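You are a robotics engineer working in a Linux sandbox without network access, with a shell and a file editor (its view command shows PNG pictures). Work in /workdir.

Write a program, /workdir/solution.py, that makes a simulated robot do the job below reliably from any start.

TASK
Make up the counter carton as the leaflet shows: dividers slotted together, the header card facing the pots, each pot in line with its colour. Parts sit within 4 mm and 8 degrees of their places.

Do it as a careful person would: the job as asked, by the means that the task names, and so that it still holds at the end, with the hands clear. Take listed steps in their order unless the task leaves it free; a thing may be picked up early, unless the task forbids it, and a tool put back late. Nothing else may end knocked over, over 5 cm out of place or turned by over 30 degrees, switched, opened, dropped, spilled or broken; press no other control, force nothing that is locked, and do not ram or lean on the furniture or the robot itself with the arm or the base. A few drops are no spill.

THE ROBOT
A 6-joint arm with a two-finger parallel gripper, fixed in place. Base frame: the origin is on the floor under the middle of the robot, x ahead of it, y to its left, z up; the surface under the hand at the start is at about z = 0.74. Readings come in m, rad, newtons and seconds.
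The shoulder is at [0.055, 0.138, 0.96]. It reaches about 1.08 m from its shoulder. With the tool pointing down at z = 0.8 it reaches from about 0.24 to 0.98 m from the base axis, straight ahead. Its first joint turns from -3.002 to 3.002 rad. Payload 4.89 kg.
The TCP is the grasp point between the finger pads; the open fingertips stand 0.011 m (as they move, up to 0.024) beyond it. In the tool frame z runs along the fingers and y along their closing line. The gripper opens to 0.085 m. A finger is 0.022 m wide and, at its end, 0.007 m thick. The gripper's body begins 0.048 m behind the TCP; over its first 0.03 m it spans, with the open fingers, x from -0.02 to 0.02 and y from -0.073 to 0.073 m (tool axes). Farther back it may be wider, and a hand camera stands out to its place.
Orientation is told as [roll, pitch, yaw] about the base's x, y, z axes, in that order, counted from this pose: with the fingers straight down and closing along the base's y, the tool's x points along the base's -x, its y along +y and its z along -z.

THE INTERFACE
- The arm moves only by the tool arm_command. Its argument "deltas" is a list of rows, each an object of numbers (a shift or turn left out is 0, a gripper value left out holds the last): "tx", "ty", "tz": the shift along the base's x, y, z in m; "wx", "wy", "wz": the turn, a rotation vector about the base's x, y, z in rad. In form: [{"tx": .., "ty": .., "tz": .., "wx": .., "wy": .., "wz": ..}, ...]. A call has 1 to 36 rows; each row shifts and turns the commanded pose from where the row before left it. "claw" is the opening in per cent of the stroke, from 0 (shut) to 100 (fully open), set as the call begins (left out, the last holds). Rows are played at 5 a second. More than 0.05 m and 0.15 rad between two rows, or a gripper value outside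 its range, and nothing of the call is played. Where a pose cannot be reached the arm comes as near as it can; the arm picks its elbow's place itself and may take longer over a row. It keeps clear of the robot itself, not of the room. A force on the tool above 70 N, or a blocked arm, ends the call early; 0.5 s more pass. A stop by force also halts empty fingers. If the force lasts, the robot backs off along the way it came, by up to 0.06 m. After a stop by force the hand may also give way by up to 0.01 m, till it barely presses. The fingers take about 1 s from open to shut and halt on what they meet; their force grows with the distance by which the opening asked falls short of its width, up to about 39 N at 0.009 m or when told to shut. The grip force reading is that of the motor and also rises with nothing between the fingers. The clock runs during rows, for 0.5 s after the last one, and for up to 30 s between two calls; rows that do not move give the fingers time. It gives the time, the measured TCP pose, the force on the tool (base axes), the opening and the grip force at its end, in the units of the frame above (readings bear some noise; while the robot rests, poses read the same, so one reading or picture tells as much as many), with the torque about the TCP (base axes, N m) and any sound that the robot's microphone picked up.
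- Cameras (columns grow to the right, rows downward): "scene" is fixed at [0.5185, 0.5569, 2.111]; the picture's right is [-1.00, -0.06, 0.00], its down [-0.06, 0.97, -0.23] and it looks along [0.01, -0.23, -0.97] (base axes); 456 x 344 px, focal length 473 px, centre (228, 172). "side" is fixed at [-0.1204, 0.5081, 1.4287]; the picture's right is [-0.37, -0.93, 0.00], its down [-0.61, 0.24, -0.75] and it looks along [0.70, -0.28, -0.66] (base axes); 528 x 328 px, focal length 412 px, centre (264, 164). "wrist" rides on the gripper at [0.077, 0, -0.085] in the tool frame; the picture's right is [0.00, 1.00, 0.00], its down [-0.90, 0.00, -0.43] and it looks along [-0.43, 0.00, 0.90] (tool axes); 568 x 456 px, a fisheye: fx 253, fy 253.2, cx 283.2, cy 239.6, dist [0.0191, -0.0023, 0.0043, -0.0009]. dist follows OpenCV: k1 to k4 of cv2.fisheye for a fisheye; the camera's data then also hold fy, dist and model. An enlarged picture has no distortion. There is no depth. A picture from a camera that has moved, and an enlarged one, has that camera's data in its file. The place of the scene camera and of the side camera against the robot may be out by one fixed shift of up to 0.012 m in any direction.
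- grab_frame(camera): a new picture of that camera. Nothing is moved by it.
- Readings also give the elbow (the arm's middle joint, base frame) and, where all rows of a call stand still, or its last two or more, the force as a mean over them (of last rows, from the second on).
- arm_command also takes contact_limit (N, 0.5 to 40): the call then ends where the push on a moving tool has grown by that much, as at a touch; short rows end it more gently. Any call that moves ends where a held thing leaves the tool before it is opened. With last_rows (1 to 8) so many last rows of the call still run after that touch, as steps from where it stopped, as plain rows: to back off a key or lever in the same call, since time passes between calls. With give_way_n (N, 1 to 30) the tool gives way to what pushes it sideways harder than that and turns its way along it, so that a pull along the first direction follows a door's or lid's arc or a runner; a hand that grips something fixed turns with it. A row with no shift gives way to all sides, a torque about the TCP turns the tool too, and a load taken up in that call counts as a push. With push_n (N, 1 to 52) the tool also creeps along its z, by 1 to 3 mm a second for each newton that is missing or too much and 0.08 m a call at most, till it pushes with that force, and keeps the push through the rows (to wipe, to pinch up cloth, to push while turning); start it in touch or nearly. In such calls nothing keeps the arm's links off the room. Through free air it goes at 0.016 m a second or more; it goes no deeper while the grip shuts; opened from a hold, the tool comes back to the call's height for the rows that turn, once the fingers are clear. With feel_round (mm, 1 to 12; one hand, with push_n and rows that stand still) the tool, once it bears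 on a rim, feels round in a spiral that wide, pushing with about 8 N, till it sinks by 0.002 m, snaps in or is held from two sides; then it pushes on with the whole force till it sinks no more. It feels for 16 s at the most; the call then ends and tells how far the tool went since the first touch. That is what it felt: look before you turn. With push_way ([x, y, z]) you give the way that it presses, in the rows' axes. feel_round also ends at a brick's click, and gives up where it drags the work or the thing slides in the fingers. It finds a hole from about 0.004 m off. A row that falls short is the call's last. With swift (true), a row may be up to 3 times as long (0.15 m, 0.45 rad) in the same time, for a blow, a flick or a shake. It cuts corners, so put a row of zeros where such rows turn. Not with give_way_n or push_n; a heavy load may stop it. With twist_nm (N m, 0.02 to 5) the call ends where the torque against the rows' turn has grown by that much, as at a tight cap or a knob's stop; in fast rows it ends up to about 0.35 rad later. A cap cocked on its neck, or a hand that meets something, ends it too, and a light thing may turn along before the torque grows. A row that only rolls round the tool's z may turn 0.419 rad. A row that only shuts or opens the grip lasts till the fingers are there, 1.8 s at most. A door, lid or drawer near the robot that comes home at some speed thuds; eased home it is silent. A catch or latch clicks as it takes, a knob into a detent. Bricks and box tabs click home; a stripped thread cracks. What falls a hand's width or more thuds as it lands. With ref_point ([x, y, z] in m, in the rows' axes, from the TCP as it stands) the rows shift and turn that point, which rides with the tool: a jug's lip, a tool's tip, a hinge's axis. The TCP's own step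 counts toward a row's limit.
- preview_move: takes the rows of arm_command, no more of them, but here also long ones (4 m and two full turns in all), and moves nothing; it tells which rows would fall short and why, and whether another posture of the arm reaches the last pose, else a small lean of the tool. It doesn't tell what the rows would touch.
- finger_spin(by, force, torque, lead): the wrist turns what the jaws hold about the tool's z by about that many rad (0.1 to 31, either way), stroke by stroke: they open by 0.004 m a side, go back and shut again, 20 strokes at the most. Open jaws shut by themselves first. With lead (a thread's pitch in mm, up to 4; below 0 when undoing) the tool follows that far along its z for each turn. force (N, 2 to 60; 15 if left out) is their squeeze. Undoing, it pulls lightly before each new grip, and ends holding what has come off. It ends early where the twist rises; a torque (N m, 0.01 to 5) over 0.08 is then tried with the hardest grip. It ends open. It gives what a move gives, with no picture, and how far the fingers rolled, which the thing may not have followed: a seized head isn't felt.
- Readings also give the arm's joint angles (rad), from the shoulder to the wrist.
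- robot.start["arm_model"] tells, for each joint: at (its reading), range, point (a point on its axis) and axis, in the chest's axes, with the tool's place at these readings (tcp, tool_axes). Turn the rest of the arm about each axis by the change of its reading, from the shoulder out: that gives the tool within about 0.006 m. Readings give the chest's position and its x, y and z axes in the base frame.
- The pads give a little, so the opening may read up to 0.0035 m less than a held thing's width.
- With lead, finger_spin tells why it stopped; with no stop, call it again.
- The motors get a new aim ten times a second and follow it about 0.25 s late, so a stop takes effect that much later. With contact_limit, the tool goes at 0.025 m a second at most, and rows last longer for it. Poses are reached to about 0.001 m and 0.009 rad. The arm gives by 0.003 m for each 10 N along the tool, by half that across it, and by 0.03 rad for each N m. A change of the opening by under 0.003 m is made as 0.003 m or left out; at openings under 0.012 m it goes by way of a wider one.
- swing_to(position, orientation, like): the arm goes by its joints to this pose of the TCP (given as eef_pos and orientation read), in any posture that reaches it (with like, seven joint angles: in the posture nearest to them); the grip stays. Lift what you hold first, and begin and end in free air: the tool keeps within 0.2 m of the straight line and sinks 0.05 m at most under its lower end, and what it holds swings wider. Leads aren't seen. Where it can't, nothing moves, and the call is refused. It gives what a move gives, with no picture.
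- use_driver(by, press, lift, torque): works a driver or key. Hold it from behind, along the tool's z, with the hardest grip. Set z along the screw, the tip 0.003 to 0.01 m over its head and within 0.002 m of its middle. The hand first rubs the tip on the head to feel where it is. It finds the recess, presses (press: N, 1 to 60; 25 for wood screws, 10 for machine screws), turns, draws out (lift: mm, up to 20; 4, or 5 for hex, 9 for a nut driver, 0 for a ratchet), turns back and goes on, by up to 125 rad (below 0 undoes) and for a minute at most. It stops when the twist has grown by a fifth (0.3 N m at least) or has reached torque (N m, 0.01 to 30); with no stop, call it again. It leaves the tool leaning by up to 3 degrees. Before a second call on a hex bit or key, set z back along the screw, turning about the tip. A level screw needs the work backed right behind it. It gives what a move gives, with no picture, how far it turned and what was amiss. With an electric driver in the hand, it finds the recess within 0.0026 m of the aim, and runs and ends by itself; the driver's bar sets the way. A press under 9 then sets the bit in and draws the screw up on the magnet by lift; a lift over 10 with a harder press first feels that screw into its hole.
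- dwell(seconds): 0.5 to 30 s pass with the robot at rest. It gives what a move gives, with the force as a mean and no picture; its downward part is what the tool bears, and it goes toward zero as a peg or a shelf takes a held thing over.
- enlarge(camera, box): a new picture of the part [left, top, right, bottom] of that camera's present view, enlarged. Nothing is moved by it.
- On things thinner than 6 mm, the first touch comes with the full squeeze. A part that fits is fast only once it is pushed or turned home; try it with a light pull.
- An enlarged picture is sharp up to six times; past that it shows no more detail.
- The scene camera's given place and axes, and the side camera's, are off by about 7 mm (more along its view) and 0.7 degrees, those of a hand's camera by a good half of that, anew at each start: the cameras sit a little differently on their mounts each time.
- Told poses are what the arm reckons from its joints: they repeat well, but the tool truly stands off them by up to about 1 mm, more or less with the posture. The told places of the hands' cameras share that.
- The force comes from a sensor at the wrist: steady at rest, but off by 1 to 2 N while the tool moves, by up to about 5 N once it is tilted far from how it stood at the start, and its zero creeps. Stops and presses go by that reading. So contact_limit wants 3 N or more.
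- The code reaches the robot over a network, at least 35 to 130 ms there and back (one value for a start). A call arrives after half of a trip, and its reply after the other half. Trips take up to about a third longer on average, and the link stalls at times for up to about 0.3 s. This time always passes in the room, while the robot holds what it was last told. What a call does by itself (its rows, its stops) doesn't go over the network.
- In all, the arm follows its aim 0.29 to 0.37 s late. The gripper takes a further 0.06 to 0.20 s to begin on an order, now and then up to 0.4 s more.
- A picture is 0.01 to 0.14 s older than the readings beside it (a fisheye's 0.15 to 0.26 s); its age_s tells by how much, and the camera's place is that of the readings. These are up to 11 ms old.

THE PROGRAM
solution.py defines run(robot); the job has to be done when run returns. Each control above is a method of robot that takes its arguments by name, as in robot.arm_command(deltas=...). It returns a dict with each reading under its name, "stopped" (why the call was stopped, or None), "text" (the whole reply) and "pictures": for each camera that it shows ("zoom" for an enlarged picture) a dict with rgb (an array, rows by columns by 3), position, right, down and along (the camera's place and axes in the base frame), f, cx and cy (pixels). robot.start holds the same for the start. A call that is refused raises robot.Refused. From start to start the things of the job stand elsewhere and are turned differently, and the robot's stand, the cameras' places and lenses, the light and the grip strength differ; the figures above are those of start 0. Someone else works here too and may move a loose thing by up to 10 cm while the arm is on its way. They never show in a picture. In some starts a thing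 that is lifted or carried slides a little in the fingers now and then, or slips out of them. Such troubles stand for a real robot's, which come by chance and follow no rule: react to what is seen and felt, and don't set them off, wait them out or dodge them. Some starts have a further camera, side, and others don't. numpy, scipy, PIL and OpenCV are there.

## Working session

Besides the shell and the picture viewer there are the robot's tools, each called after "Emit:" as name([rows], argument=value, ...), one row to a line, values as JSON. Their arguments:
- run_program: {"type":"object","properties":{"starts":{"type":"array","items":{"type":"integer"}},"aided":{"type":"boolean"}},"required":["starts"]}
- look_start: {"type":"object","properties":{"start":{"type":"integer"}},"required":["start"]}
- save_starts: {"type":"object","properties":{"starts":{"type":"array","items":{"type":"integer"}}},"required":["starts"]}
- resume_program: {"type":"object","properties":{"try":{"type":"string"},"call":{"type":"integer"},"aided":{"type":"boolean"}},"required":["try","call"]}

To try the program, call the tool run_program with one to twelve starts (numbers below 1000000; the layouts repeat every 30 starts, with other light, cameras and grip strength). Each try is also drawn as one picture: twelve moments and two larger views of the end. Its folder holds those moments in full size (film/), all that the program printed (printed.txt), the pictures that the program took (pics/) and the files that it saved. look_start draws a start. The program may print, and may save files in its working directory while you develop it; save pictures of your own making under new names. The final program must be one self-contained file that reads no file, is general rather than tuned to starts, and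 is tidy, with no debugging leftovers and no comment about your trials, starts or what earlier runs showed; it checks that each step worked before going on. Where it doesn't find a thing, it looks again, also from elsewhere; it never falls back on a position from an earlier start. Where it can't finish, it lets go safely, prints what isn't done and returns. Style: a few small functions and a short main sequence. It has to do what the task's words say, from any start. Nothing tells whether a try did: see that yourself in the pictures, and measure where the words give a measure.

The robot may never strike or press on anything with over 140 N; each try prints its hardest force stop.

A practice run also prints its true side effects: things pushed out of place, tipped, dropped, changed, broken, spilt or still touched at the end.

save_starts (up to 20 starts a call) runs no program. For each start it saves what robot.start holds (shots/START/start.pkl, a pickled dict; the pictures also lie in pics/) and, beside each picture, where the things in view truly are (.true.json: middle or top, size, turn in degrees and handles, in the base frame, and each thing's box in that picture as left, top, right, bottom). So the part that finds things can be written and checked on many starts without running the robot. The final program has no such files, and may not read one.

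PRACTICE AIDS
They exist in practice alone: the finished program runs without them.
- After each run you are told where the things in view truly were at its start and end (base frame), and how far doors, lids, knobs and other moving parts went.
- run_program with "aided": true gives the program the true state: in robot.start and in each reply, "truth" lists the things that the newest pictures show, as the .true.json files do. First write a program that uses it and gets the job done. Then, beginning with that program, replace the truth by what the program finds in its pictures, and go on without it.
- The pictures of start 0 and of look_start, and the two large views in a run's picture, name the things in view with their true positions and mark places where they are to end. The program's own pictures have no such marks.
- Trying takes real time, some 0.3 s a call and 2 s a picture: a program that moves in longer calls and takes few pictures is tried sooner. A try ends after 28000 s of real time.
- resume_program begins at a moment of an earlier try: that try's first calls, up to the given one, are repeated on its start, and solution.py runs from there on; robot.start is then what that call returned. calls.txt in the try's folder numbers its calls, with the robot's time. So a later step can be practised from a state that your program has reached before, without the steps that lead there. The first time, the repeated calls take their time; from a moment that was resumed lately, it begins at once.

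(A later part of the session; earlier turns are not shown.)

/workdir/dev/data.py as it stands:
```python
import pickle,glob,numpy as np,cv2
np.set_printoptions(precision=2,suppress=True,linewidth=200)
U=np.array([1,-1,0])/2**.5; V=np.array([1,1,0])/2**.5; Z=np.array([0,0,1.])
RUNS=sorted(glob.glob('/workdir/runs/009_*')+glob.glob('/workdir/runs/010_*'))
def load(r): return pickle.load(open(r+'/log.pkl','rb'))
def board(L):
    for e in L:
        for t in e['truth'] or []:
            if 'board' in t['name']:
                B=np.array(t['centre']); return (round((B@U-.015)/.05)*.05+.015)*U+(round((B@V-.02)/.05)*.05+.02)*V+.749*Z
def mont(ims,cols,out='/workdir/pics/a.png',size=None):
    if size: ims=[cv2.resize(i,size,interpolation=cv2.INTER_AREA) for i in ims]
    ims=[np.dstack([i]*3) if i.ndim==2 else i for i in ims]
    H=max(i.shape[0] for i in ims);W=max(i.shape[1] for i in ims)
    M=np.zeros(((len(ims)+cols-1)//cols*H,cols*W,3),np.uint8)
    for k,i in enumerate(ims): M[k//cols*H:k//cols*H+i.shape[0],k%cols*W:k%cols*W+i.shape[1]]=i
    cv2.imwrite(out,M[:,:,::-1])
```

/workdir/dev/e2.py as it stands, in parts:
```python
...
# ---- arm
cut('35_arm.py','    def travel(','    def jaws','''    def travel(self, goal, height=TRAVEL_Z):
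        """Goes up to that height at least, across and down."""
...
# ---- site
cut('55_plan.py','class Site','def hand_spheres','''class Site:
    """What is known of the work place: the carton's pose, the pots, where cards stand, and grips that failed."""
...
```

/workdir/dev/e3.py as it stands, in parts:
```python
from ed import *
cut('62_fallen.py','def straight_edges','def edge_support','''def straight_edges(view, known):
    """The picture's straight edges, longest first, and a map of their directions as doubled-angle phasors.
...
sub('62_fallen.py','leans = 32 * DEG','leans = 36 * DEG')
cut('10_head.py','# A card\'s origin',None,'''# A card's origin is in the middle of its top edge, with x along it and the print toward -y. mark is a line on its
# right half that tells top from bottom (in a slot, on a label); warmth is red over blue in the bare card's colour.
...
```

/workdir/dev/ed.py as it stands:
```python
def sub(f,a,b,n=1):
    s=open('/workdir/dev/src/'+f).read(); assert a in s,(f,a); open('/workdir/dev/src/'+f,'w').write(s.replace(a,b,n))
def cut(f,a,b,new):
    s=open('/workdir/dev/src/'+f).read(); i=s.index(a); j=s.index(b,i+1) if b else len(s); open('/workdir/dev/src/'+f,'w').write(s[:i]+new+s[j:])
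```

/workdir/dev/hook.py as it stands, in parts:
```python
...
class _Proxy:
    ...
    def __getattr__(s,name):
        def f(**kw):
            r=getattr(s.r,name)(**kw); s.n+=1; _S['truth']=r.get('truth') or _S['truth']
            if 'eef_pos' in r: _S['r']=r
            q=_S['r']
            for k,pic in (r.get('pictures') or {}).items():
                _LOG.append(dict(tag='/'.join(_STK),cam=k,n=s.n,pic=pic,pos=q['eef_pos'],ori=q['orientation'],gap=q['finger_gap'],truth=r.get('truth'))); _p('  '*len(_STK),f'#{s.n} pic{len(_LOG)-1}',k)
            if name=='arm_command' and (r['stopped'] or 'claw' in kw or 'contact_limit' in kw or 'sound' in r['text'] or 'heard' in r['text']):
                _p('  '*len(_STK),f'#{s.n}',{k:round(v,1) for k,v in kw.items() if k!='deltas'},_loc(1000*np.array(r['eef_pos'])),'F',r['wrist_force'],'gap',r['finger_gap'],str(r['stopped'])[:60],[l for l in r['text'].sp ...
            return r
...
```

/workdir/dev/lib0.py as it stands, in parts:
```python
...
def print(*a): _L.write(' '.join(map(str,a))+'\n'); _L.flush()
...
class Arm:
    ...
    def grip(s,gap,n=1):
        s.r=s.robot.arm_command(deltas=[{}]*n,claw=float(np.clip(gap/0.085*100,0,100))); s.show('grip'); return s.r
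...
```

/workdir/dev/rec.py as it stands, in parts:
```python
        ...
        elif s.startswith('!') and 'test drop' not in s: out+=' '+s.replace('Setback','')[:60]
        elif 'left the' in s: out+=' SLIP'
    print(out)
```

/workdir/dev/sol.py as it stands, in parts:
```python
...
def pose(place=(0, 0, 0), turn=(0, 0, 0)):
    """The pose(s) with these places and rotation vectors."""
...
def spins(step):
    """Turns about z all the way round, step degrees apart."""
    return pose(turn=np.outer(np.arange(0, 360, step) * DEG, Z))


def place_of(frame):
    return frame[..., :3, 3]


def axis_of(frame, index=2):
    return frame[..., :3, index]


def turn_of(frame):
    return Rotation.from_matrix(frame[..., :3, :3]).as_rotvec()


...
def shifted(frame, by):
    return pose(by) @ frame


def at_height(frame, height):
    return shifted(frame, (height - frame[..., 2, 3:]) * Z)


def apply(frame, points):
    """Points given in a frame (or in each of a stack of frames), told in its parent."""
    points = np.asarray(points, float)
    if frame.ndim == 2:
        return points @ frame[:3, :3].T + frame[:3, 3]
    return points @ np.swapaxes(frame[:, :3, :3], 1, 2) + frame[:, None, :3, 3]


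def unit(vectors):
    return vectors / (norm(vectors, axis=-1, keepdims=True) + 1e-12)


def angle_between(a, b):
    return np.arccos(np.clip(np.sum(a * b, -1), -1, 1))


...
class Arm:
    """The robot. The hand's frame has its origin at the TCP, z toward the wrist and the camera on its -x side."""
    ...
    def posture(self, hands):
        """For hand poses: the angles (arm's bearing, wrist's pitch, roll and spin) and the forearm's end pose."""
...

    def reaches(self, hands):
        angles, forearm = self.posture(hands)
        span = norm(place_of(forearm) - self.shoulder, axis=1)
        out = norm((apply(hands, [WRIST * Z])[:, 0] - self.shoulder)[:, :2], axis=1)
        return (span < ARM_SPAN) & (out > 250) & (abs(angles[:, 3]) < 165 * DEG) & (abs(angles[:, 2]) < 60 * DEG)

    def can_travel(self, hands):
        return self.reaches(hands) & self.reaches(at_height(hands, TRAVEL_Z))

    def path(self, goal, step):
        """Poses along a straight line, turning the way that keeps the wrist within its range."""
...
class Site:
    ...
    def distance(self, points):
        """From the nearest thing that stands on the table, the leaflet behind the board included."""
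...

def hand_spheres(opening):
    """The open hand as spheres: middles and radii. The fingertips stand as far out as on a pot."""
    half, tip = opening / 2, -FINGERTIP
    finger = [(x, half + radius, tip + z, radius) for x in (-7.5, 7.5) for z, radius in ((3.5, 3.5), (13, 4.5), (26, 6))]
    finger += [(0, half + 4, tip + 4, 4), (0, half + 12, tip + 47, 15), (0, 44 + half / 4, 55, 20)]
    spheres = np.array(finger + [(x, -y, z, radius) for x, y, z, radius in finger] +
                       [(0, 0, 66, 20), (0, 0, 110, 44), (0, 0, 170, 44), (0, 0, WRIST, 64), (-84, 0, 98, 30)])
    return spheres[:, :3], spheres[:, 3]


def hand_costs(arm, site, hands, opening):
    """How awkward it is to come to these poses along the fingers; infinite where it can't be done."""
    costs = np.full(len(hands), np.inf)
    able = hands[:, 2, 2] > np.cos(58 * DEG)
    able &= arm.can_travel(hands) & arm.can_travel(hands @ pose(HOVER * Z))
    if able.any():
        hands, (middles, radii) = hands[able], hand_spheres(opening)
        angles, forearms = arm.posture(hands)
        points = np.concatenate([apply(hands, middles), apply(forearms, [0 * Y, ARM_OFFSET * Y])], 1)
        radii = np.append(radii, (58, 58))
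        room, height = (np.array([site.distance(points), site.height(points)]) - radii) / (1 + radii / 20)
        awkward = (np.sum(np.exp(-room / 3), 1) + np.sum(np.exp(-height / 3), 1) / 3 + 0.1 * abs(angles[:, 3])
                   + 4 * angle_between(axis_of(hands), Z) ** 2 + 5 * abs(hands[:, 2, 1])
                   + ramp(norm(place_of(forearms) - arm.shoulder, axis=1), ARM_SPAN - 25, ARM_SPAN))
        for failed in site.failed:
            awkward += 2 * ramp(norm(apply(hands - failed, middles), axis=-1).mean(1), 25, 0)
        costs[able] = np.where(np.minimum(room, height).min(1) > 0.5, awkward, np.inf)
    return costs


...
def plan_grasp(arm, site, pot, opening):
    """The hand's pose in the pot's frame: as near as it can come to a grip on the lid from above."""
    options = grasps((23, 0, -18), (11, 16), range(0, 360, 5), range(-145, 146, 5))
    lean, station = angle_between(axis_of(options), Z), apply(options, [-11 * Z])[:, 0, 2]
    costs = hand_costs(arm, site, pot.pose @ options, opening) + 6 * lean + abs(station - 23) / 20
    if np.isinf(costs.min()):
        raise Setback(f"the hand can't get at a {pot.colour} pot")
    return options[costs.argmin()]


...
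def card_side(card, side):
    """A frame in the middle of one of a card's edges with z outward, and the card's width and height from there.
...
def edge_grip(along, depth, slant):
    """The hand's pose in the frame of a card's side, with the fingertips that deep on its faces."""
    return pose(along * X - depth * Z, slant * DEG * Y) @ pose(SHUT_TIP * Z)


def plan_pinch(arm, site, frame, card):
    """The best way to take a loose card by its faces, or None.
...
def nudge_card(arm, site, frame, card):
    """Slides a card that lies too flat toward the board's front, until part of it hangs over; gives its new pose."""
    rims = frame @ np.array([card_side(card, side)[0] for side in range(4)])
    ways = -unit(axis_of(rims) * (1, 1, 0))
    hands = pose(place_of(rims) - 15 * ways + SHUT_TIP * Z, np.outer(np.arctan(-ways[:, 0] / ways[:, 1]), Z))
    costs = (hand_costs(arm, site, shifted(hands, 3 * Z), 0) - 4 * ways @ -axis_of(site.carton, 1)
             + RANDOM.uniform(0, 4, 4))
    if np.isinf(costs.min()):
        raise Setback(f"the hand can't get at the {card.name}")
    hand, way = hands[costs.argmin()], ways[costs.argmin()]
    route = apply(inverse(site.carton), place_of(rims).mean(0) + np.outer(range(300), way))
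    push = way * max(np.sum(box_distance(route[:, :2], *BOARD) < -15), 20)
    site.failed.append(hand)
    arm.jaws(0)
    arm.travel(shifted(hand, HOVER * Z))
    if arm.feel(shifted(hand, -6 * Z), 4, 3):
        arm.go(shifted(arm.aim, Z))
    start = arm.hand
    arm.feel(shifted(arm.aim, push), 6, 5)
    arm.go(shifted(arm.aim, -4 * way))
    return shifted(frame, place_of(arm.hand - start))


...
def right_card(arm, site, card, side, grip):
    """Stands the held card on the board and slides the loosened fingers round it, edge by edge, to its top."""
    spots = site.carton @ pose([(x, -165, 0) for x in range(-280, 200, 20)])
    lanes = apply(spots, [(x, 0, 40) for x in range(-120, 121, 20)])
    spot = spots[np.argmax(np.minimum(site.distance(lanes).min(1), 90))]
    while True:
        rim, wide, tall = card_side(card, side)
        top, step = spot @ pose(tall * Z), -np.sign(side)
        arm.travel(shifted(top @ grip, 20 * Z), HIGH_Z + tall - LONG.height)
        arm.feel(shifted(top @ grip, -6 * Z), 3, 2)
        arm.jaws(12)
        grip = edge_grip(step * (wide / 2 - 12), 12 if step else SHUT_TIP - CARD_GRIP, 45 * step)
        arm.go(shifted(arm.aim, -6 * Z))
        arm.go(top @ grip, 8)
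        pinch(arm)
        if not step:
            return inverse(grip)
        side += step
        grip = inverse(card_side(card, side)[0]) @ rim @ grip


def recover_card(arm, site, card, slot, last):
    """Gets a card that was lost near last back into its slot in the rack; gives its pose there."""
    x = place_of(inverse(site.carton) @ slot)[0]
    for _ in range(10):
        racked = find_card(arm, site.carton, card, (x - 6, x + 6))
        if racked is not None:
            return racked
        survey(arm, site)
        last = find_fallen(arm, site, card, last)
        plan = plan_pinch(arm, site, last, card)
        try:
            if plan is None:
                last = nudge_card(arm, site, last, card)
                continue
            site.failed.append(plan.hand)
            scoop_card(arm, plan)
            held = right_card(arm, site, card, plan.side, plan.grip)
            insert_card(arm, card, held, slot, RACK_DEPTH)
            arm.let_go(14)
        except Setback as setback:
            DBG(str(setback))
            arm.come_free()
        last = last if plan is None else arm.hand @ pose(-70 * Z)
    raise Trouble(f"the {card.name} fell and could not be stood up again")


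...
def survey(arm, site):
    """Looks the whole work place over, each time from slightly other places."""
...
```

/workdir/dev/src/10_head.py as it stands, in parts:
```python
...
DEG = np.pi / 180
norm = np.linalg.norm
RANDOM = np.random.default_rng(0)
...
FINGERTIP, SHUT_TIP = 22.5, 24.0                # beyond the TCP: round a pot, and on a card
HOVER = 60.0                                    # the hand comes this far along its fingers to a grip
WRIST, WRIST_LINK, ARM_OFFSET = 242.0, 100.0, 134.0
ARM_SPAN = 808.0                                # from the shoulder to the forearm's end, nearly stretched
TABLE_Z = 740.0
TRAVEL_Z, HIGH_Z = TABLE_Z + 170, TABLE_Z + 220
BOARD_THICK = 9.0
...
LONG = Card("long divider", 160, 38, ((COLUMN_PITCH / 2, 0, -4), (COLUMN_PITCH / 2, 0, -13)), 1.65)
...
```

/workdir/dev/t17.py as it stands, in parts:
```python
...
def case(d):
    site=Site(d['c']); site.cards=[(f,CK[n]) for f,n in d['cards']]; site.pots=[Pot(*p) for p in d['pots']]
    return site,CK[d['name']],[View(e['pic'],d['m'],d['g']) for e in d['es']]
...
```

Emit:
run_program(starts=[0], aided=true)

```text
start 0: the program ran to its end; ended at 38 s after 261 calls; force stops 0; side effects: none; picture: runs/023_start0/film.png
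truly, at the start (base frame, m): long divider middle [0.428, 0.407, 0.768], turned -135.0 degrees; short divider middle [0.463, 0.371, 0.768], turned -135.0 degrees; long divider middle [0.357, 0.477, 0.768], turned -135.0 degrees; short divider middle [0.392, 0.442, 0.768], turned -135.0 degrees; red bolt pot middle [0.472, 0.13, 0.779], turned -66.0 degrees; red bolt pot middle [0.903, 0.108, 0.779], turned 21.0 degrees; red bolt pot middle [0.667, 0.142, 0.779], turned 16.0 degrees; blue nut pot middle [0.645, -0.04, 0.779], turned 98.0 degrees; blue nut pot middle [0.728, 0.11, 0.779], turned -14.0 degrees; blue nut pot middle [0.706, 0.03, 0.779], turned -25.0 degrees; yellow washer pot middle [0.746, 0.202, 0.779], turned -33.0 degrees; yellow washer pot middle [0.823, 0.066, 0.779], turned 140.0 degrees; yellow washer pot middle [0.546, 0.099, 0.779], turned -99.0 degrees; header card middle [0.32, 0.515, 0.811], turned 45.0 degrees; carton kit board middle [0.555, 0.251, 0.754], turned -45.0 degrees; counter carton middle [0.589, 0.285, 0.774], turned -45.0 degrees
truly, at the end (base frame, m): long divider middle [0.428, 0.407, 0.768], turned -135.0 degrees; short divider middle [0.463, 0.371, 0.768], turned -135.0 degrees; long divider middle [0.357, 0.477, 0.768], turned -135.0 degrees; short divider middle [0.392, 0.442, 0.768], turned -135.0 degrees; red bolt pot middle [0.472, 0.13, 0.779], turned -66.0 degrees; red bolt pot middle [0.903, 0.108, 0.779], turned 21.0 degrees; red bolt pot middle [0.667, 0.142, 0.779], turned 16.0 degrees; blue nut pot middle [0.645, -0.04, 0.779], turned 98.0 degrees; blue nut pot middle [0.728, 0.11, 0.779], turned -14.0 degrees; blue nut pot middle [0.706, 0.03, 0.779], turned -25.0 degrees; yellow washer pot middle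 [0.746, 0.202, 0.779], turned -33.0 degrees; yellow washer pot middle [0.823, 0.066, 0.779], turned 140.0 degrees; yellow washer pot middle [0.546, 0.099, 0.779], turned -99.0 degrees; header card middle [0.32, 0.515, 0.811], turned 45.0 degrees; carton kit board middle [0.555, 0.251, 0.754], turned -45.0 degrees; counter carton middle [0.589, 0.285, 0.774], turned -45.0 degrees
['stopped', 'text', 'every row is in reach', 'truth', 'pictures']
```

```bash
cd /workdir/dev; cat > t20.py <<'E'
from t11 import *
P=pickle.load(open(glob.glob('../runs/023*/pv.pkl')[0],'rb'))
arm=Arm.__new__(Arm); arm.shoulder=np.array([60,0,960.])
import collections; print(collections.Counter(t[:40] for h,t in P).most_common(2))
for h,t in P:
    if 'short by' in t or 'body' in t:
        a,f=arm.posture(h[None]); print(np.round(a[0]/DEG),place_of(h).round(),round(norm(place_of(f)-arm.shoulder)),t[:130].replace('\n',' '))
E
python3 t20.py | head -30
```

```text
[('every row is in reach', 258), ('would fall short: row 23 (row 23: the ar', 1)]
[ 43. -52.  21.  83.] [200. 429. 816.] 175 would fall short: row 23 (row 23: the arm would meet the robot's body; short by 0.021 m and 0.105 rad; no clear posture reaches th
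[ 63. -13. -32.  67.] [ 225.  341. 1009.] 327 would fall short: row 17, 18, 19, 20, 21 (row 17: the arm would meet the robot's body; short by 0.005 m and 0.017 rad; another pos
```

```bash
cd /workdir/dev; cat > e4.py <<'E'
from ed import *
cut('35_arm.py','    def reaches','    def can_travel','''    def reaches(self, hands):
        angles, forearm = self.posture(hands)
        stretch = place_of(forearm) - self.shoulder
        span = norm(stretch, axis=1)
        fold = np.arccos(np.clip((UPPER_ARM ** 2 + span ** 2 - FOREARM ** 2) / (2 * UPPER_ARM * span), -1, 1))
        out = norm((apply(hands, [WRIST * Z])[:, 0] - self.shoulder)[:, :2], axis=1)
        return ((span < ARM_SPAN) & (out > 250) & (fold - angle_between(unit(stretch), Z) < 12 * DEG)
                & (abs(angles[:, 3]) < 165 * DEG) & (abs(angles[:, 2]) < 60 * DEG))

''')
sub('10_head.py','WRIST, WRIST_LINK, ARM_OFFSET = 242.0, 100.0, 134.0','UPPER_ARM, FOREARM, WRIST_LINK, ARM_OFFSET, WRIST = 425.0, 392.0, 100.0, 134.0, 242.0')
sub('10_head.py','TRAVEL_Z, HIGH_Z = TABLE_Z + 170, TABLE_Z + 220','TRAVEL_Z, HIGH_Z = TABLE_Z + 170, TABLE_Z + 200')
cut('55_plan.py','def hand_spheres','def hand_costs','''def hand_spheres(opening):
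    """The open hand and the space between its fingertips, as spheres: middles and radii."""
    half, tip = opening / 2, -FINGERTIP
    side = [(x, half + radius, tip + z, radius) for x in (-7.5, 7.5) for z, radius in ((3.5, 3.5), (13, 4.5), (26, 6))]
    side += [(0, half + 4, tip + 4, 4), (0, half + 12, tip + 47, 15), (0, 44 + half / 4, 55, 20)]
    side += [(x, half * y, tip + 3, 2) for x in (-7.5, 7.5) for y in (0.25, 0.75)]
    body = [(0, 0, 66, 20), (0, 0, 110, 44), (0, 0, 170, 44), (0, 0, WRIST, 64), (-84, 0, 98, 30)]
    spheres = np.concatenate([side, np.multiply(side, (1, -1, 1, 1)), body])
    return spheres[:, :3], spheres[:, 3]


''')
cut('62_fallen.py','    rims = frame @ np.array','    if np.isinf(costs.min())','''    rims = frame @ np.array([card_side(card, side)[0] for side in range(4)])
    ways = -unit(axis_of(rims) * (1, 1, 0))
    tips = pose(place_of(rims) - 15 * ways, np.outer(np.arctan2(-ways[:, 0], ways[:, 1]), Z))
    options = [spin @ edge_grip(aside, 0, slant) for spin in spins(180) for aside in (-9, 0, 9) for slant in (-15, 0, 15)]
    hands, ways = (tips[:, None] @ options).reshape(-1, 4, 4), np.repeat(ways, len(options), 0)
    costs = (hand_costs(arm, site, shifted(hands, 5 * Z), 0) + 4 * ways @ axis_of(site.carton, 1)
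             + np.add.outer(RANDOM.uniform(0, 4, 4), abs(place_of(np.array(options))[:, 0]) / 9).ravel())
''')
cut('62_fallen.py','    spots = site.carton @ pose([(x, -165','    while True','''    height = TABLE_Z + 110 + (card.length if side else card.height)
    spots = site.carton @ pose([(x, y, 0) for y in (-165, 90) for x in range(-280, 300, 20)])
    room = np.minimum(site.distance(apply(spots, [(x, 0, 40) for x in range(-120, 121, 20)])).min(1), 70)
    for slant in (-45, 0, 45) if side else [0]:
        room *= arm.can_travel(at_height(spots @ edge_grip(slant, 0, slant), height))
    spot = spots[room.argmax()]
''')
sub('62_fallen.py','HIGH_Z + tall - LONG.height)','height)')
sub('62_fallen.py','        survey(arm, site)\n','        if not site.pots:\n            survey(arm, site)\n')
E
python3 e4.py && ./build.sh && python3 - <<'E'
s=open('hook.py').read()
s=s.replace("or 'heard' in r['text']):","or 'heard' in r['text'] or 'out of reach' in r['text']):").replace("if 'sound' in l or","if 'out of reach' in l or 'sound' in l or")
open('hook.py','w').write(s)
s=open('rec.py').read().replace("        elif 'left the' in s","        elif 'out of reach' in s: out+=' UNREACH'\n        elif 'left the' in s"); open('rec.py','w').write(s)
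E
cat > t21.py <<'E'
from t17 import *
D=pickle.load(open('falls.pkl','rb'))
arm=Arm.__new__(Arm); arm.shoulder=np.array([60,0,960.])
for k in sys.argv[1:] or D:
    d=D[k]; site,card,vs=case(d); t0=time.time(); p=plan_pinch(arm,site,d['found'],card)
    print(k,f'{time.time()-t0:.0f}s',p and (round(p.cost,1),p.side,place_of(p.grip@pose(-24*Z)).round(),round(turn_of(p.grip)[1]/DEG),round(angle_between(axis_of(p.hand),Z)/DEG)))
E
python3 t21.py 021_3#436 021_0#776 021_1#565 021_1#234; cat sol.py drop2.py hook.py > ../solution.py; grep -A6 "> scoop_card" ../runs/021_start1/log.txt | grep -A4 "#56[0-9]" | cut -c1-150 | head; grep -B5 "! right_card" ../runs/021_start1/log.txt | cut -c1-170
```

```text
021_3#436 1s (np.float64(27.0), -1, array([-11.,   0.,  -5.]), 40, 41)
021_0#776 0s (np.float64(20.5), 0, array([-45.,   0., -14.]), 0, 50)
021_1#565 0s (np.float64(20.6), 0, array([-60.,   0., -14.]), 0, 56)
021_1#234 0s (np.float64(17.6), 0, array([ 75.,   0., -14.]), 0, 39)
     > scoop_card ((20.57, <[-131.8  -43.2   40.5] [57.4  7.5 45.3]>, [-0.07 -0.99  0.09], 0, <[-60.   0.  10.] [0. 0. 0.]>)) #565
       #566 {'claw': 28.2} [-12.1  26.1 279.9] F [-1.5, -1.2, 0.6] gap 0.0237 None 
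       #569 {'contact_limit': 5} [-122.9  -53.9   42. ] F [-2.2, -4.6, 0.0] gap 0.0237 None 
       #570 {'contact_limit': 5} [-125.5  -51.5   41.1] F [-2.9, -4.9, -0.1] gap 0.0237 stopped in row 3: the force on the tool changed by as much a 
     ! scoop_card Setback('the fingers met something beside a card')
     dbg (the fingers met something beside a card)
     #571 {'claw': 36.1} [-124.6  -51.2   41.3] F [-2.8, -4.4, -0.3] gap 0.0308 None 
       #608 {'contact_limit': 5} [-70.3 104.7  65.9] F [-2.8, -2.1, 1.0] gap 0.0244 None 
       #609 {'claw': 0.0} [-70.4 104.5  66.8] F [-2.9, -1.7, 3.4] gap 0.0071 None 
       #611 {'claw': 0.0} [-69.8 104.3 166.1] F [-2.8, -2.3, 0.8] gap 0.0028 None 
     < scoop_card None 0.0s
     > right_card (header card, 1, <[3.3 0.  8.6] [  0. -20.   0.]>) #611
     ! right_card Setback('a move was stopped')
```

```bash
cd /workdir/dev && ls src && wc -l src/* && cat build.sh && cat src/10_head.py src/20_geom.py src/30_view.py src/35_arm.py
```

```text
10_head.py
20_geom.py
30_view.py
35_arm.py
40_carton.py
50_pots.py
55_plan.py
60_cards.py
62_fallen.py
70_potsteps.py
90_main.py
   56 src/10_head.py
   82 src/20_geom.py
  116 src/30_view.py
  122 src/35_arm.py
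   87 src/40_carton.py
  145 src/50_pots.py
  110 src/55_plan.py
  123 src/60_cards.py
  299 src/62_fallen.py
  119 src/70_potsteps.py
   29 src/90_main.py
 1288 total
#!/bin/bash
cd /workdir/dev; cat src/*.py > sol.py
if [ "$1" = dev ]; then cat sol.py hook.py > ../solution.py; fi
if [ "$1" = final ]; then cp sol.py ../solution.py; fi
"""Makes up the counter carton: long dividers, short dividers, red, blue and yellow pots, header card.

Lengths are in mm. A pose is a 4 x 4 matrix in the base frame. The carton's frame has its origin on the
board under the middle cell, x to the right along the long walls and y toward the header's pocket.
"""
from collections import namedtuple
from functools import partial
from itertools import product

import cv2
import numpy as np
from scipy.ndimage import gaussian_filter1d, map_coordinates
from scipy.spatial.transform import Rotation

X, Y, Z = np.eye(3)
DEG = np.pi / 180
norm = np.linalg.norm
RANDOM = np.random.default_rng(0)

STROKE, WIDE, NARROW = 85.0, 54.0, 44.0         # openings: in full, round a loose pot, round one in the carton,
SCOOP = 24.0                                    # and round the edge of a fallen card
FINGERTIP, SHUT_TIP = 22.5, 24.0                # beyond the TCP: round a pot, and on a card
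HOVER = 60.0                                    # the hand comes this far along its fingers to a grip
UPPER_ARM, FOREARM, WRIST_LINK, ARM_OFFSET, WRIST = 425.0, 392.0, 100.0, 134.0, 242.0
ARM_SPAN = 808.0                                # from the shoulder to the forearm's end, nearly stretched

TABLE_Z = 740.0
TRAVEL_Z, HIGH_Z = TABLE_Z + 170, TABLE_Z + 200
BOARD_THICK = 9.0
WOOD = np.array([195, 172, 128])                # pictures are balanced to give the board this colour
BOARD = (-390, -210), (390, 120)                # corners, in the carton's frame
CARTON = (-84, -72), (84, 79)
FLOOR, WALL_TOP, BACK_TOP = 4.0, 43.0, 51.0
POCKET = 74.0                                   # y of the header's pocket
RACK_SLOTS, RACK_ROWS = (-150, -200, -250, -300, -352), (-72, 22)    # x and y of the rack's pairs of blocks
RACK_DEPTH = 14.0
CARD_THICK, CARD_GRIP = 3.0, 4.0                # a card is gripped with the TCP just over its top edge
CARRY = 64.0                                    # a card is carried this high over its slot

POT_HALF, LID_RADIUS, BODY_RADIUS = 30.0, 19.0, 18.0
POT_SQUEEZE = 30.0                              # the opening asked for to hold a pot
BAND, LID = (-18.0, 0.0), (16.0, 30.0)          # coloured stretches, along the axis from the pot's middle
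COLOURS = ("red", "blue", "yellow")             # columns from left to right, as on the header
COLUMN_PITCH, ROW_PITCH = 55.0, 47.0

Pot = namedtuple("Pot", "colour pose score")    # origin in its middle, z toward the lid
Pinch = namedtuple("Pinch", "cost hand outward side grip")

# A card's origin is in the middle of its top edge, with x along it and the print toward -y. mark is a line on its
# right half that tells top from bottom (in a slot, on a label); warmth is red over blue in the bare card's colour.
Card = namedtuple("Card", "name length height mark warmth")
LONG = Card("long divider", 160, 38, ((COLUMN_PITCH / 2, 0, -4), (COLUMN_PITCH / 2, 0, -13)), 1.65)
SHORT = Card("short divider", 136, 38, ((ROW_PITCH / 2, 0, -25), (ROW_PITCH / 2, 0, -34)), 1.15)
HEADER = Card("header card", 160, 125, ((35, 0, -49), (72, 0, -49)), 1.65)




def DBG(*a): pass


class Trouble(Exception):
    """A step that cannot be finished."""


class Setback(Trouble):
    """A step that went wrong and is worth another try."""


# ---------------------------------------------------------------- geometry

def pose(place=(0, 0, 0), turn=(0, 0, 0)):
    """The pose(s) with these places and rotation vectors."""
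    place, turn = np.broadcast_arrays(np.asarray(place, float), np.asarray(turn, float))
    out = np.tile(np.eye(4), place.shape[:-1] + (1, 1))
    out[..., :3, :3] = Rotation.from_rotvec(turn.reshape(-1, 3).copy()).as_matrix().reshape(place.shape + (3,))
    out[..., :3, 3] = place
    return out


def spins(step):
    """Turns about z all the way round, step degrees apart."""
    return pose(turn=np.outer(np.arange(0, 360, step) * DEG, Z))


def place_of(frame):
    return frame[..., :3, 3]


def axis_of(frame, index=2):
    return frame[..., :3, index]


def turn_of(frame):
    return Rotation.from_matrix(frame[..., :3, :3]).as_rotvec()


def inverse(frame):
    return np.linalg.inv(frame)


def shifted(frame, by):
    return pose(by) @ frame


def at_height(frame, height):
    return shifted(frame, (height - frame[..., 2, 3:]) * Z)


def apply(frame, points):
    """Points given in a frame (or in each of a stack of frames), told in its parent."""
    points = np.asarray(points, float)
    if frame.ndim == 2:
        return points @ frame[:3, :3].T + frame[:3, 3]
    return points @ np.swapaxes(frame[:, :3, :3], 1, 2) + frame[:, None, :3, 3]


def unit(vectors):
    return vectors / (norm(vectors, axis=-1, keepdims=True) + 1e-12)


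def angle_between(a, b):
    return np.arccos(np.clip(np.sum(a * b, -1), -1, 1))


def swing(a, b):
    """The shortest rotation vector that takes direction a to direction b."""
    return unit(np.cross(a, b) + 1e-9 * X) * angle_between(a, b)[..., None]


def wrap(angle):
    return (angle + np.pi) % (2 * np.pi) - np.pi


def box_distance(points, low, high):
    """Signed distance from an axis-aligned box."""
    beyond = np.maximum(np.subtract(low, points), np.subtract(points, high))
    return norm(np.maximum(beyond, 0), axis=-1) + np.minimum(beyond.max(-1), 0)


# ---------------------------------------------------------------- pictures

class View:
    """A picture with its camera; mount is the camera's true pose in its told frame, gain its colour balance."""

    def __init__(self, picture, mount=np.eye(4), gain=1):
        self.rgb = cv2.GaussianBlur(np.float32(gain) * picture["rgb"], (0, 0), 0.7)
        self.told = pose(1000 * np.asarray(picture["position"]))
        axes = np.transpose([picture["right"], picture["down"], picture["along"]])
        self.told[:3, :3] = Rotation.from_matrix(axes).as_matrix()
        self.camera = self.told @ mount
        self.bend = picture["dist"] if picture.get("model") == "fisheye" else None
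        self.focal = np.array([picture["f"], picture.get("fy", picture["f"])])
        self.centre = np.array([picture["cx"], picture["cy"]]) - 0.6

    def project(self, points, camera=None):
        local = apply(inverse(self.camera if camera is None else camera), points)
        if self.bend is None:
            return self.centre + self.focal * local[..., :2] / np.maximum(local[..., 2:], 1e-3)
        off = np.arctan2(norm(local[..., :2], axis=-1, keepdims=True), local[..., 2:])
        return self.centre + self.focal * unit(local[..., :2]) * off * np.polyval([*self.bend[::-1], 1], off ** 2)

    def ray(self, pixel):
        flat = (np.asarray(pixel) - self.centre) / self.focal
        if self.bend is None:
            return self.camera[:3, :3] @ unit(np.append(flat, 1))
        off = norm(flat)
        for _ in range(5):
            off = norm(flat) / np.polyval([*self.bend[::-1], 1], off ** 2)
        return self.camera[:3, :3] @ np.append(unit(flat) * np.sin(off), np.cos(off))

    def cover(self, corners):
        """The mask of the convex body with these corners."""
        skin = np.clip(self.project((corners[:, None] + corners).reshape(-1, 3) / 2), -5000, 5000)
        return cv2.fillConvexPoly(np.zeros(self.rgb.shape[:2]), cv2.convexHull(skin.round().astype(np.int32)), 1)

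    def shows(self, pixels, margin=0):
        framed = np.all((pixels >= margin) & (pixels <= np.array(self.rgb.shape[1::-1]) - 1 - margin), -1)
        return framed if self.bend is None else framed & (norm(pixels - self.centre, axis=-1) < self.centre[0])


def sample(image, pixels):
    if image.ndim == 3:
        return np.stack([sample(image[..., k], pixels) for k in range(image.shape[2])], -1)
    return map_coordinates(image, [pixels[..., 1], pixels[..., 0]], order=1, mode="nearest")


def ramp(values, low, high):
    return np.clip((values - low) / (high - low), 0, 1)


def edge(start, end, outward, count):
    """Points of a straight outline, each as (place, tangent, outward direction)."""
    places = np.linspace(start, end, count)
    return np.stack(np.broadcast_arrays(places, unit(np.subtract(end, start)), np.asarray(outward, float)), 1)


def edge_normals(view, frame, outline):
    """Where the outline's points are in the picture, and their outward normals there."""
    pixels, ahead, outside = (view.project(apply(frame, outline[:, 0] + 0.2 * step))
                              for step in (0, outline[:, 1], outline[:, 2]))
    normals = unit(ahead - pixels)[..., ::-1] * (1, -1)
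    return pixels, normals * np.sign(np.sum(normals * (outside - pixels), -1, keepdims=True))


def find_edges(view, image, frame, outline, reach):
    """For each outline point, the pixel within reach along its normal where the image falls most steeply."""
    pixels, normals = edge_normals(view, frame, outline)
    steps = np.arange(-reach - 2, reach + 2.1, 0.5)
    profiles = sample(image, pixels[:, None] + steps[:, None] * normals[:, None])
    fall = -gaussian_filter1d(profiles, 1.5, axis=1, order=1)
    best = 3 + np.argmax((fall * np.exp(-0.3 * (steps / reach) ** 2))[:, 3:-3], 1)
    before, peak, after = (fall[np.arange(len(best)), best + k] for k in (-1, 0, 1))
    shift = steps[best] + np.clip(0.25 * (after - before) / np.maximum(2 * peak - before - after, 1e-6), -0.5, 0.5)
    found = pixels + shift[:, None] * normals
    good = (peak > 0.03) & view.shows(found, 4)
    return outline[good, 0], found[good], normals[good]


def fit_outline(views, images, frame, outline_of, slack, reaches, mount_slack=0):
    """Moves frame until the thing's outline lies on the edges of the images (1 on the thing, 0 beside it).

    slack tells how far it may shift and turn in its own axes, mount_slack the same for the camera on its mount.
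    reaches are the search distances, round by round. Gives the frame, the mount and the share of outline seen.
    """
    mount = inverse(views[0].told) @ views[0].camera
    scale = np.concatenate([slack, np.broadcast_to(mount_slack, 6)])
    free = np.flatnonzero(scale)

    def moved(change):
        change = (change * scale).reshape(4, 3)
        return frame @ pose(*change[:2]), mount @ pose(*change[2:])

    def misfit(change):
        thing, seat = moved(change)
        return np.concatenate([np.sum((view.project(apply(thing, points), view.told @ seat) - found) * normals, 1)
                               for view, (points, found, normals) in zip(views, edges)])

    change = np.zeros(12)
    for reach in reaches:
        thing, seat = moved(change)
        edges, total = [], 0
        for view, image in zip(views, images):
            view.camera = view.told @ seat
            eye = place_of(inverse(thing) @ view.camera)
            outline, span = outline_of(eye), max(2.0, reach * view.focal[0] / norm(eye))
            edges.append(find_edges(view, image, thing, outline, span))
            total += view.shows(view.project(apply(thing, outline[:, 0]))).sum()
        for width in (span, span / 3, span / 6):
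            errors = misfit(change)
            slopes = np.stack([(misfit(change + 1e-3 * np.eye(12)[k]) - errors) / 1e-3 for k in free], 1)
            weighted = slopes.T / (1 + (errors / max(width, 0.6)) ** 2) ** 2
            change[free] -= np.linalg.solve(weighted @ slopes + np.eye(len(free)), weighted @ errors + change[free])
    return *moved(change), np.sum(np.abs(misfit(change)) < 1.2) / max(total, 1)
# ---------------------------------------------------------------- the arm

class Arm:
    """The robot. The hand's frame has its origin at the TCP, z toward the wrist and the camera on its -x side."""

    def __init__(self, robot):
        self.robot, self.mount, self.gain, self.asked = robot, np.eye(4), 1, STROKE
        self.note(robot.start)
        self.aim = self.hand
        self.lens = self.picture()
        self.seat = inverse(self.hand) @ self.lens.told
        self.shoulder = 1000 * np.add(robot.start["chest position"], robot.start["arm_model"]["point"][0])

    def note(self, reply):
        self.hand = pose(1000 * np.array(reply["eef_pos"]), Rotation.from_euler("xyz", reply["orientation"]).as_rotvec())
        self.gap = 1000 * reply["finger_gap"]
        return reply.get("stopped")

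    def posture(self, hands):
        """For hand poses: the angles (arm's bearing, wrist's pitch, roll and spin) and the forearm's end pose."""
        wrist = apply(hands, [WRIST * Z])[:, 0]
        x, y, _ = (wrist - self.shoulder).T
        bearing = np.arctan2(y, x) - np.arcsin(np.minimum(ARM_OFFSET / np.hypot(x, y), 1))
        plane = pose(wrist, np.outer(bearing, Z))
        angles = Rotation.from_matrix((inverse(plane) @ hands)[:, :3, :3]).as_euler("YXZ")
        forearm = plane @ pose(turn=np.outer(angles[:, 0], Y)) @ pose((-WRIST_LINK, -ARM_OFFSET, 0))
        return np.column_stack([bearing, angles]), forearm

    def reaches(self, hands):
        angles, forearm = self.posture(hands)
        stretch = place_of(forearm) - self.shoulder
        span = norm(stretch, axis=1)
        fold = np.arccos(np.clip((UPPER_ARM ** 2 + span ** 2 - FOREARM ** 2) / (2 * UPPER_ARM * span), -1, 1))
        out = norm((apply(hands, [WRIST * Z])[:, 0] - self.shoulder)[:, :2], axis=1)
        return ((span < ARM_SPAN) & (out > 250) & (fold - angle_between(unit(stretch), Z) < 12 * DEG)
                & (abs(angles[:, 3]) < 165 * DEG) & (abs(angles[:, 2]) < 60 * DEG))

    def can_travel(self, hands):
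        return self.reaches(hands) & self.reaches(at_height(hands, TRAVEL_Z))

    def path(self, goal, step):
        """Poses along a straight line, turning the way that keeps the wrist within its range."""
        ends = np.stack([self.aim, goal])
        angles = self.posture(ends)[0]
        bearing, pitch, roll, spin = angles[1] - angles[0]
        count = 2 + int(max(norm(np.diff(place_of(ends), axis=0)) / step,
                            (abs(bearing) + abs(spin) + np.hypot(pitch, roll)) / 0.14))
        poses = pose(np.linspace(*place_of(ends), count))
        for angle, axis in zip(np.linspace(*angles, count).T, (Z, Y, X, Z)):
            poses = poses @ pose(turn=np.outer(angle, axis))
        return poses[1:]

    def move(self, goal, step, **options):
        """Tells whether the hand got there."""
        rows = []
        for waypoint in self.path(goal, step):
            row = np.round([*place_of(waypoint - self.aim) / 1000, *turn_of(waypoint @ inverse(self.aim))], 4)
            self.aim = pose(place_of(self.aim) + 1000 * row[:3], row[3:]) @ pose(turn=turn_of(self.aim))
            rows.append(dict(zip(("tx", "ty", "tz", "wx", "wy", "wz"), row.tolist())))
        rows += [{}, {}]
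        stopped = any(self.note(self.robot.arm_command(deltas=rows[k:k + 36], **options))
                      for k in range(0, len(rows), 36))
        if stopped or norm(place_of(self.hand - goal)) > 3:
            self.aim = self.hand
            return False
        return True

    def go(self, goal, step=40):
        if not self.move(goal, step):
            raise Setback("a move was stopped")

    def feel(self, goal, force=5, step=4):
        """Moves gently; tells whether the hand touched something on the way."""
        return not self.move(goal, step, contact_limit=force)

    def travel(self, goal, height=TRAVEL_Z):
        """Goes up to that height at least, across and down."""
        if self.aim[2, 3] < height - 2:
            self.go(at_height(self.aim, height))
        if goal[2, 3] < height:
            self.go(at_height(goal, height))
        self.go(goal)

    def jaws(self, opening):
        self.asked = opening
        self.note(self.robot.arm_command(deltas=[{}], claw=float(min(opening / STROKE, 1) * 100)))

    def holds(self, width):
        return self.asked < width - 2 and abs(self.gap - width) < min(width / 2, 4)

    def let_go(self, opening):
        self.jaws(opening)
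        self.move(self.aim @ pose(45 * Z), 15)

    def come_free(self):
        """After a setback: lowers what the hand may hold until it rests on something, and lets go."""
        if self.gap > self.asked + 1.5:
            self.feel(at_height(self.aim, TABLE_Z + FINGERTIP), 4, 2)
        self.let_go(max(self.gap + 7, 14))

    def picture(self, camera="wrist"):
        picture = self.robot.grab_frame(camera=camera)["pictures"][camera]
        return View(picture, self.mount, self.gain) if camera == "wrist" else View(picture)

    def look(self, eye, target, radius=None):
        """A view of target with the camera at eye and the hand turned like it; enlarged if a radius is given.

        Where the arm can't reach that pose, it leans about the target.
        """
        sideways = unit(np.cross(Z, target - self.shoulder))
        leans = np.outer(sorted(range(-50, 51, 2), key=abs), DEG * sideways)
        hands = pose(target, leans) @ pose(-target) @ eye @ pose(-place_of(self.seat))
        self.travel(hands[self.can_travel(hands).argmax()])
        if radius is None:
            return self.picture()
        camera = self.hand @ self.seat @ self.mount
        middle, size = self.lens.project(target, camera), self.lens.rgb.shape[1::-1]
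        half = self.lens.focal * radius / norm(target - place_of(camera))
        box = np.clip([middle - half, middle + half], 0, size).astype(int).ravel().tolist()
        return View(self.robot.enlarge(camera="wrist", box=box)["pictures"]["zoom"], self.mount, self.gain)
```

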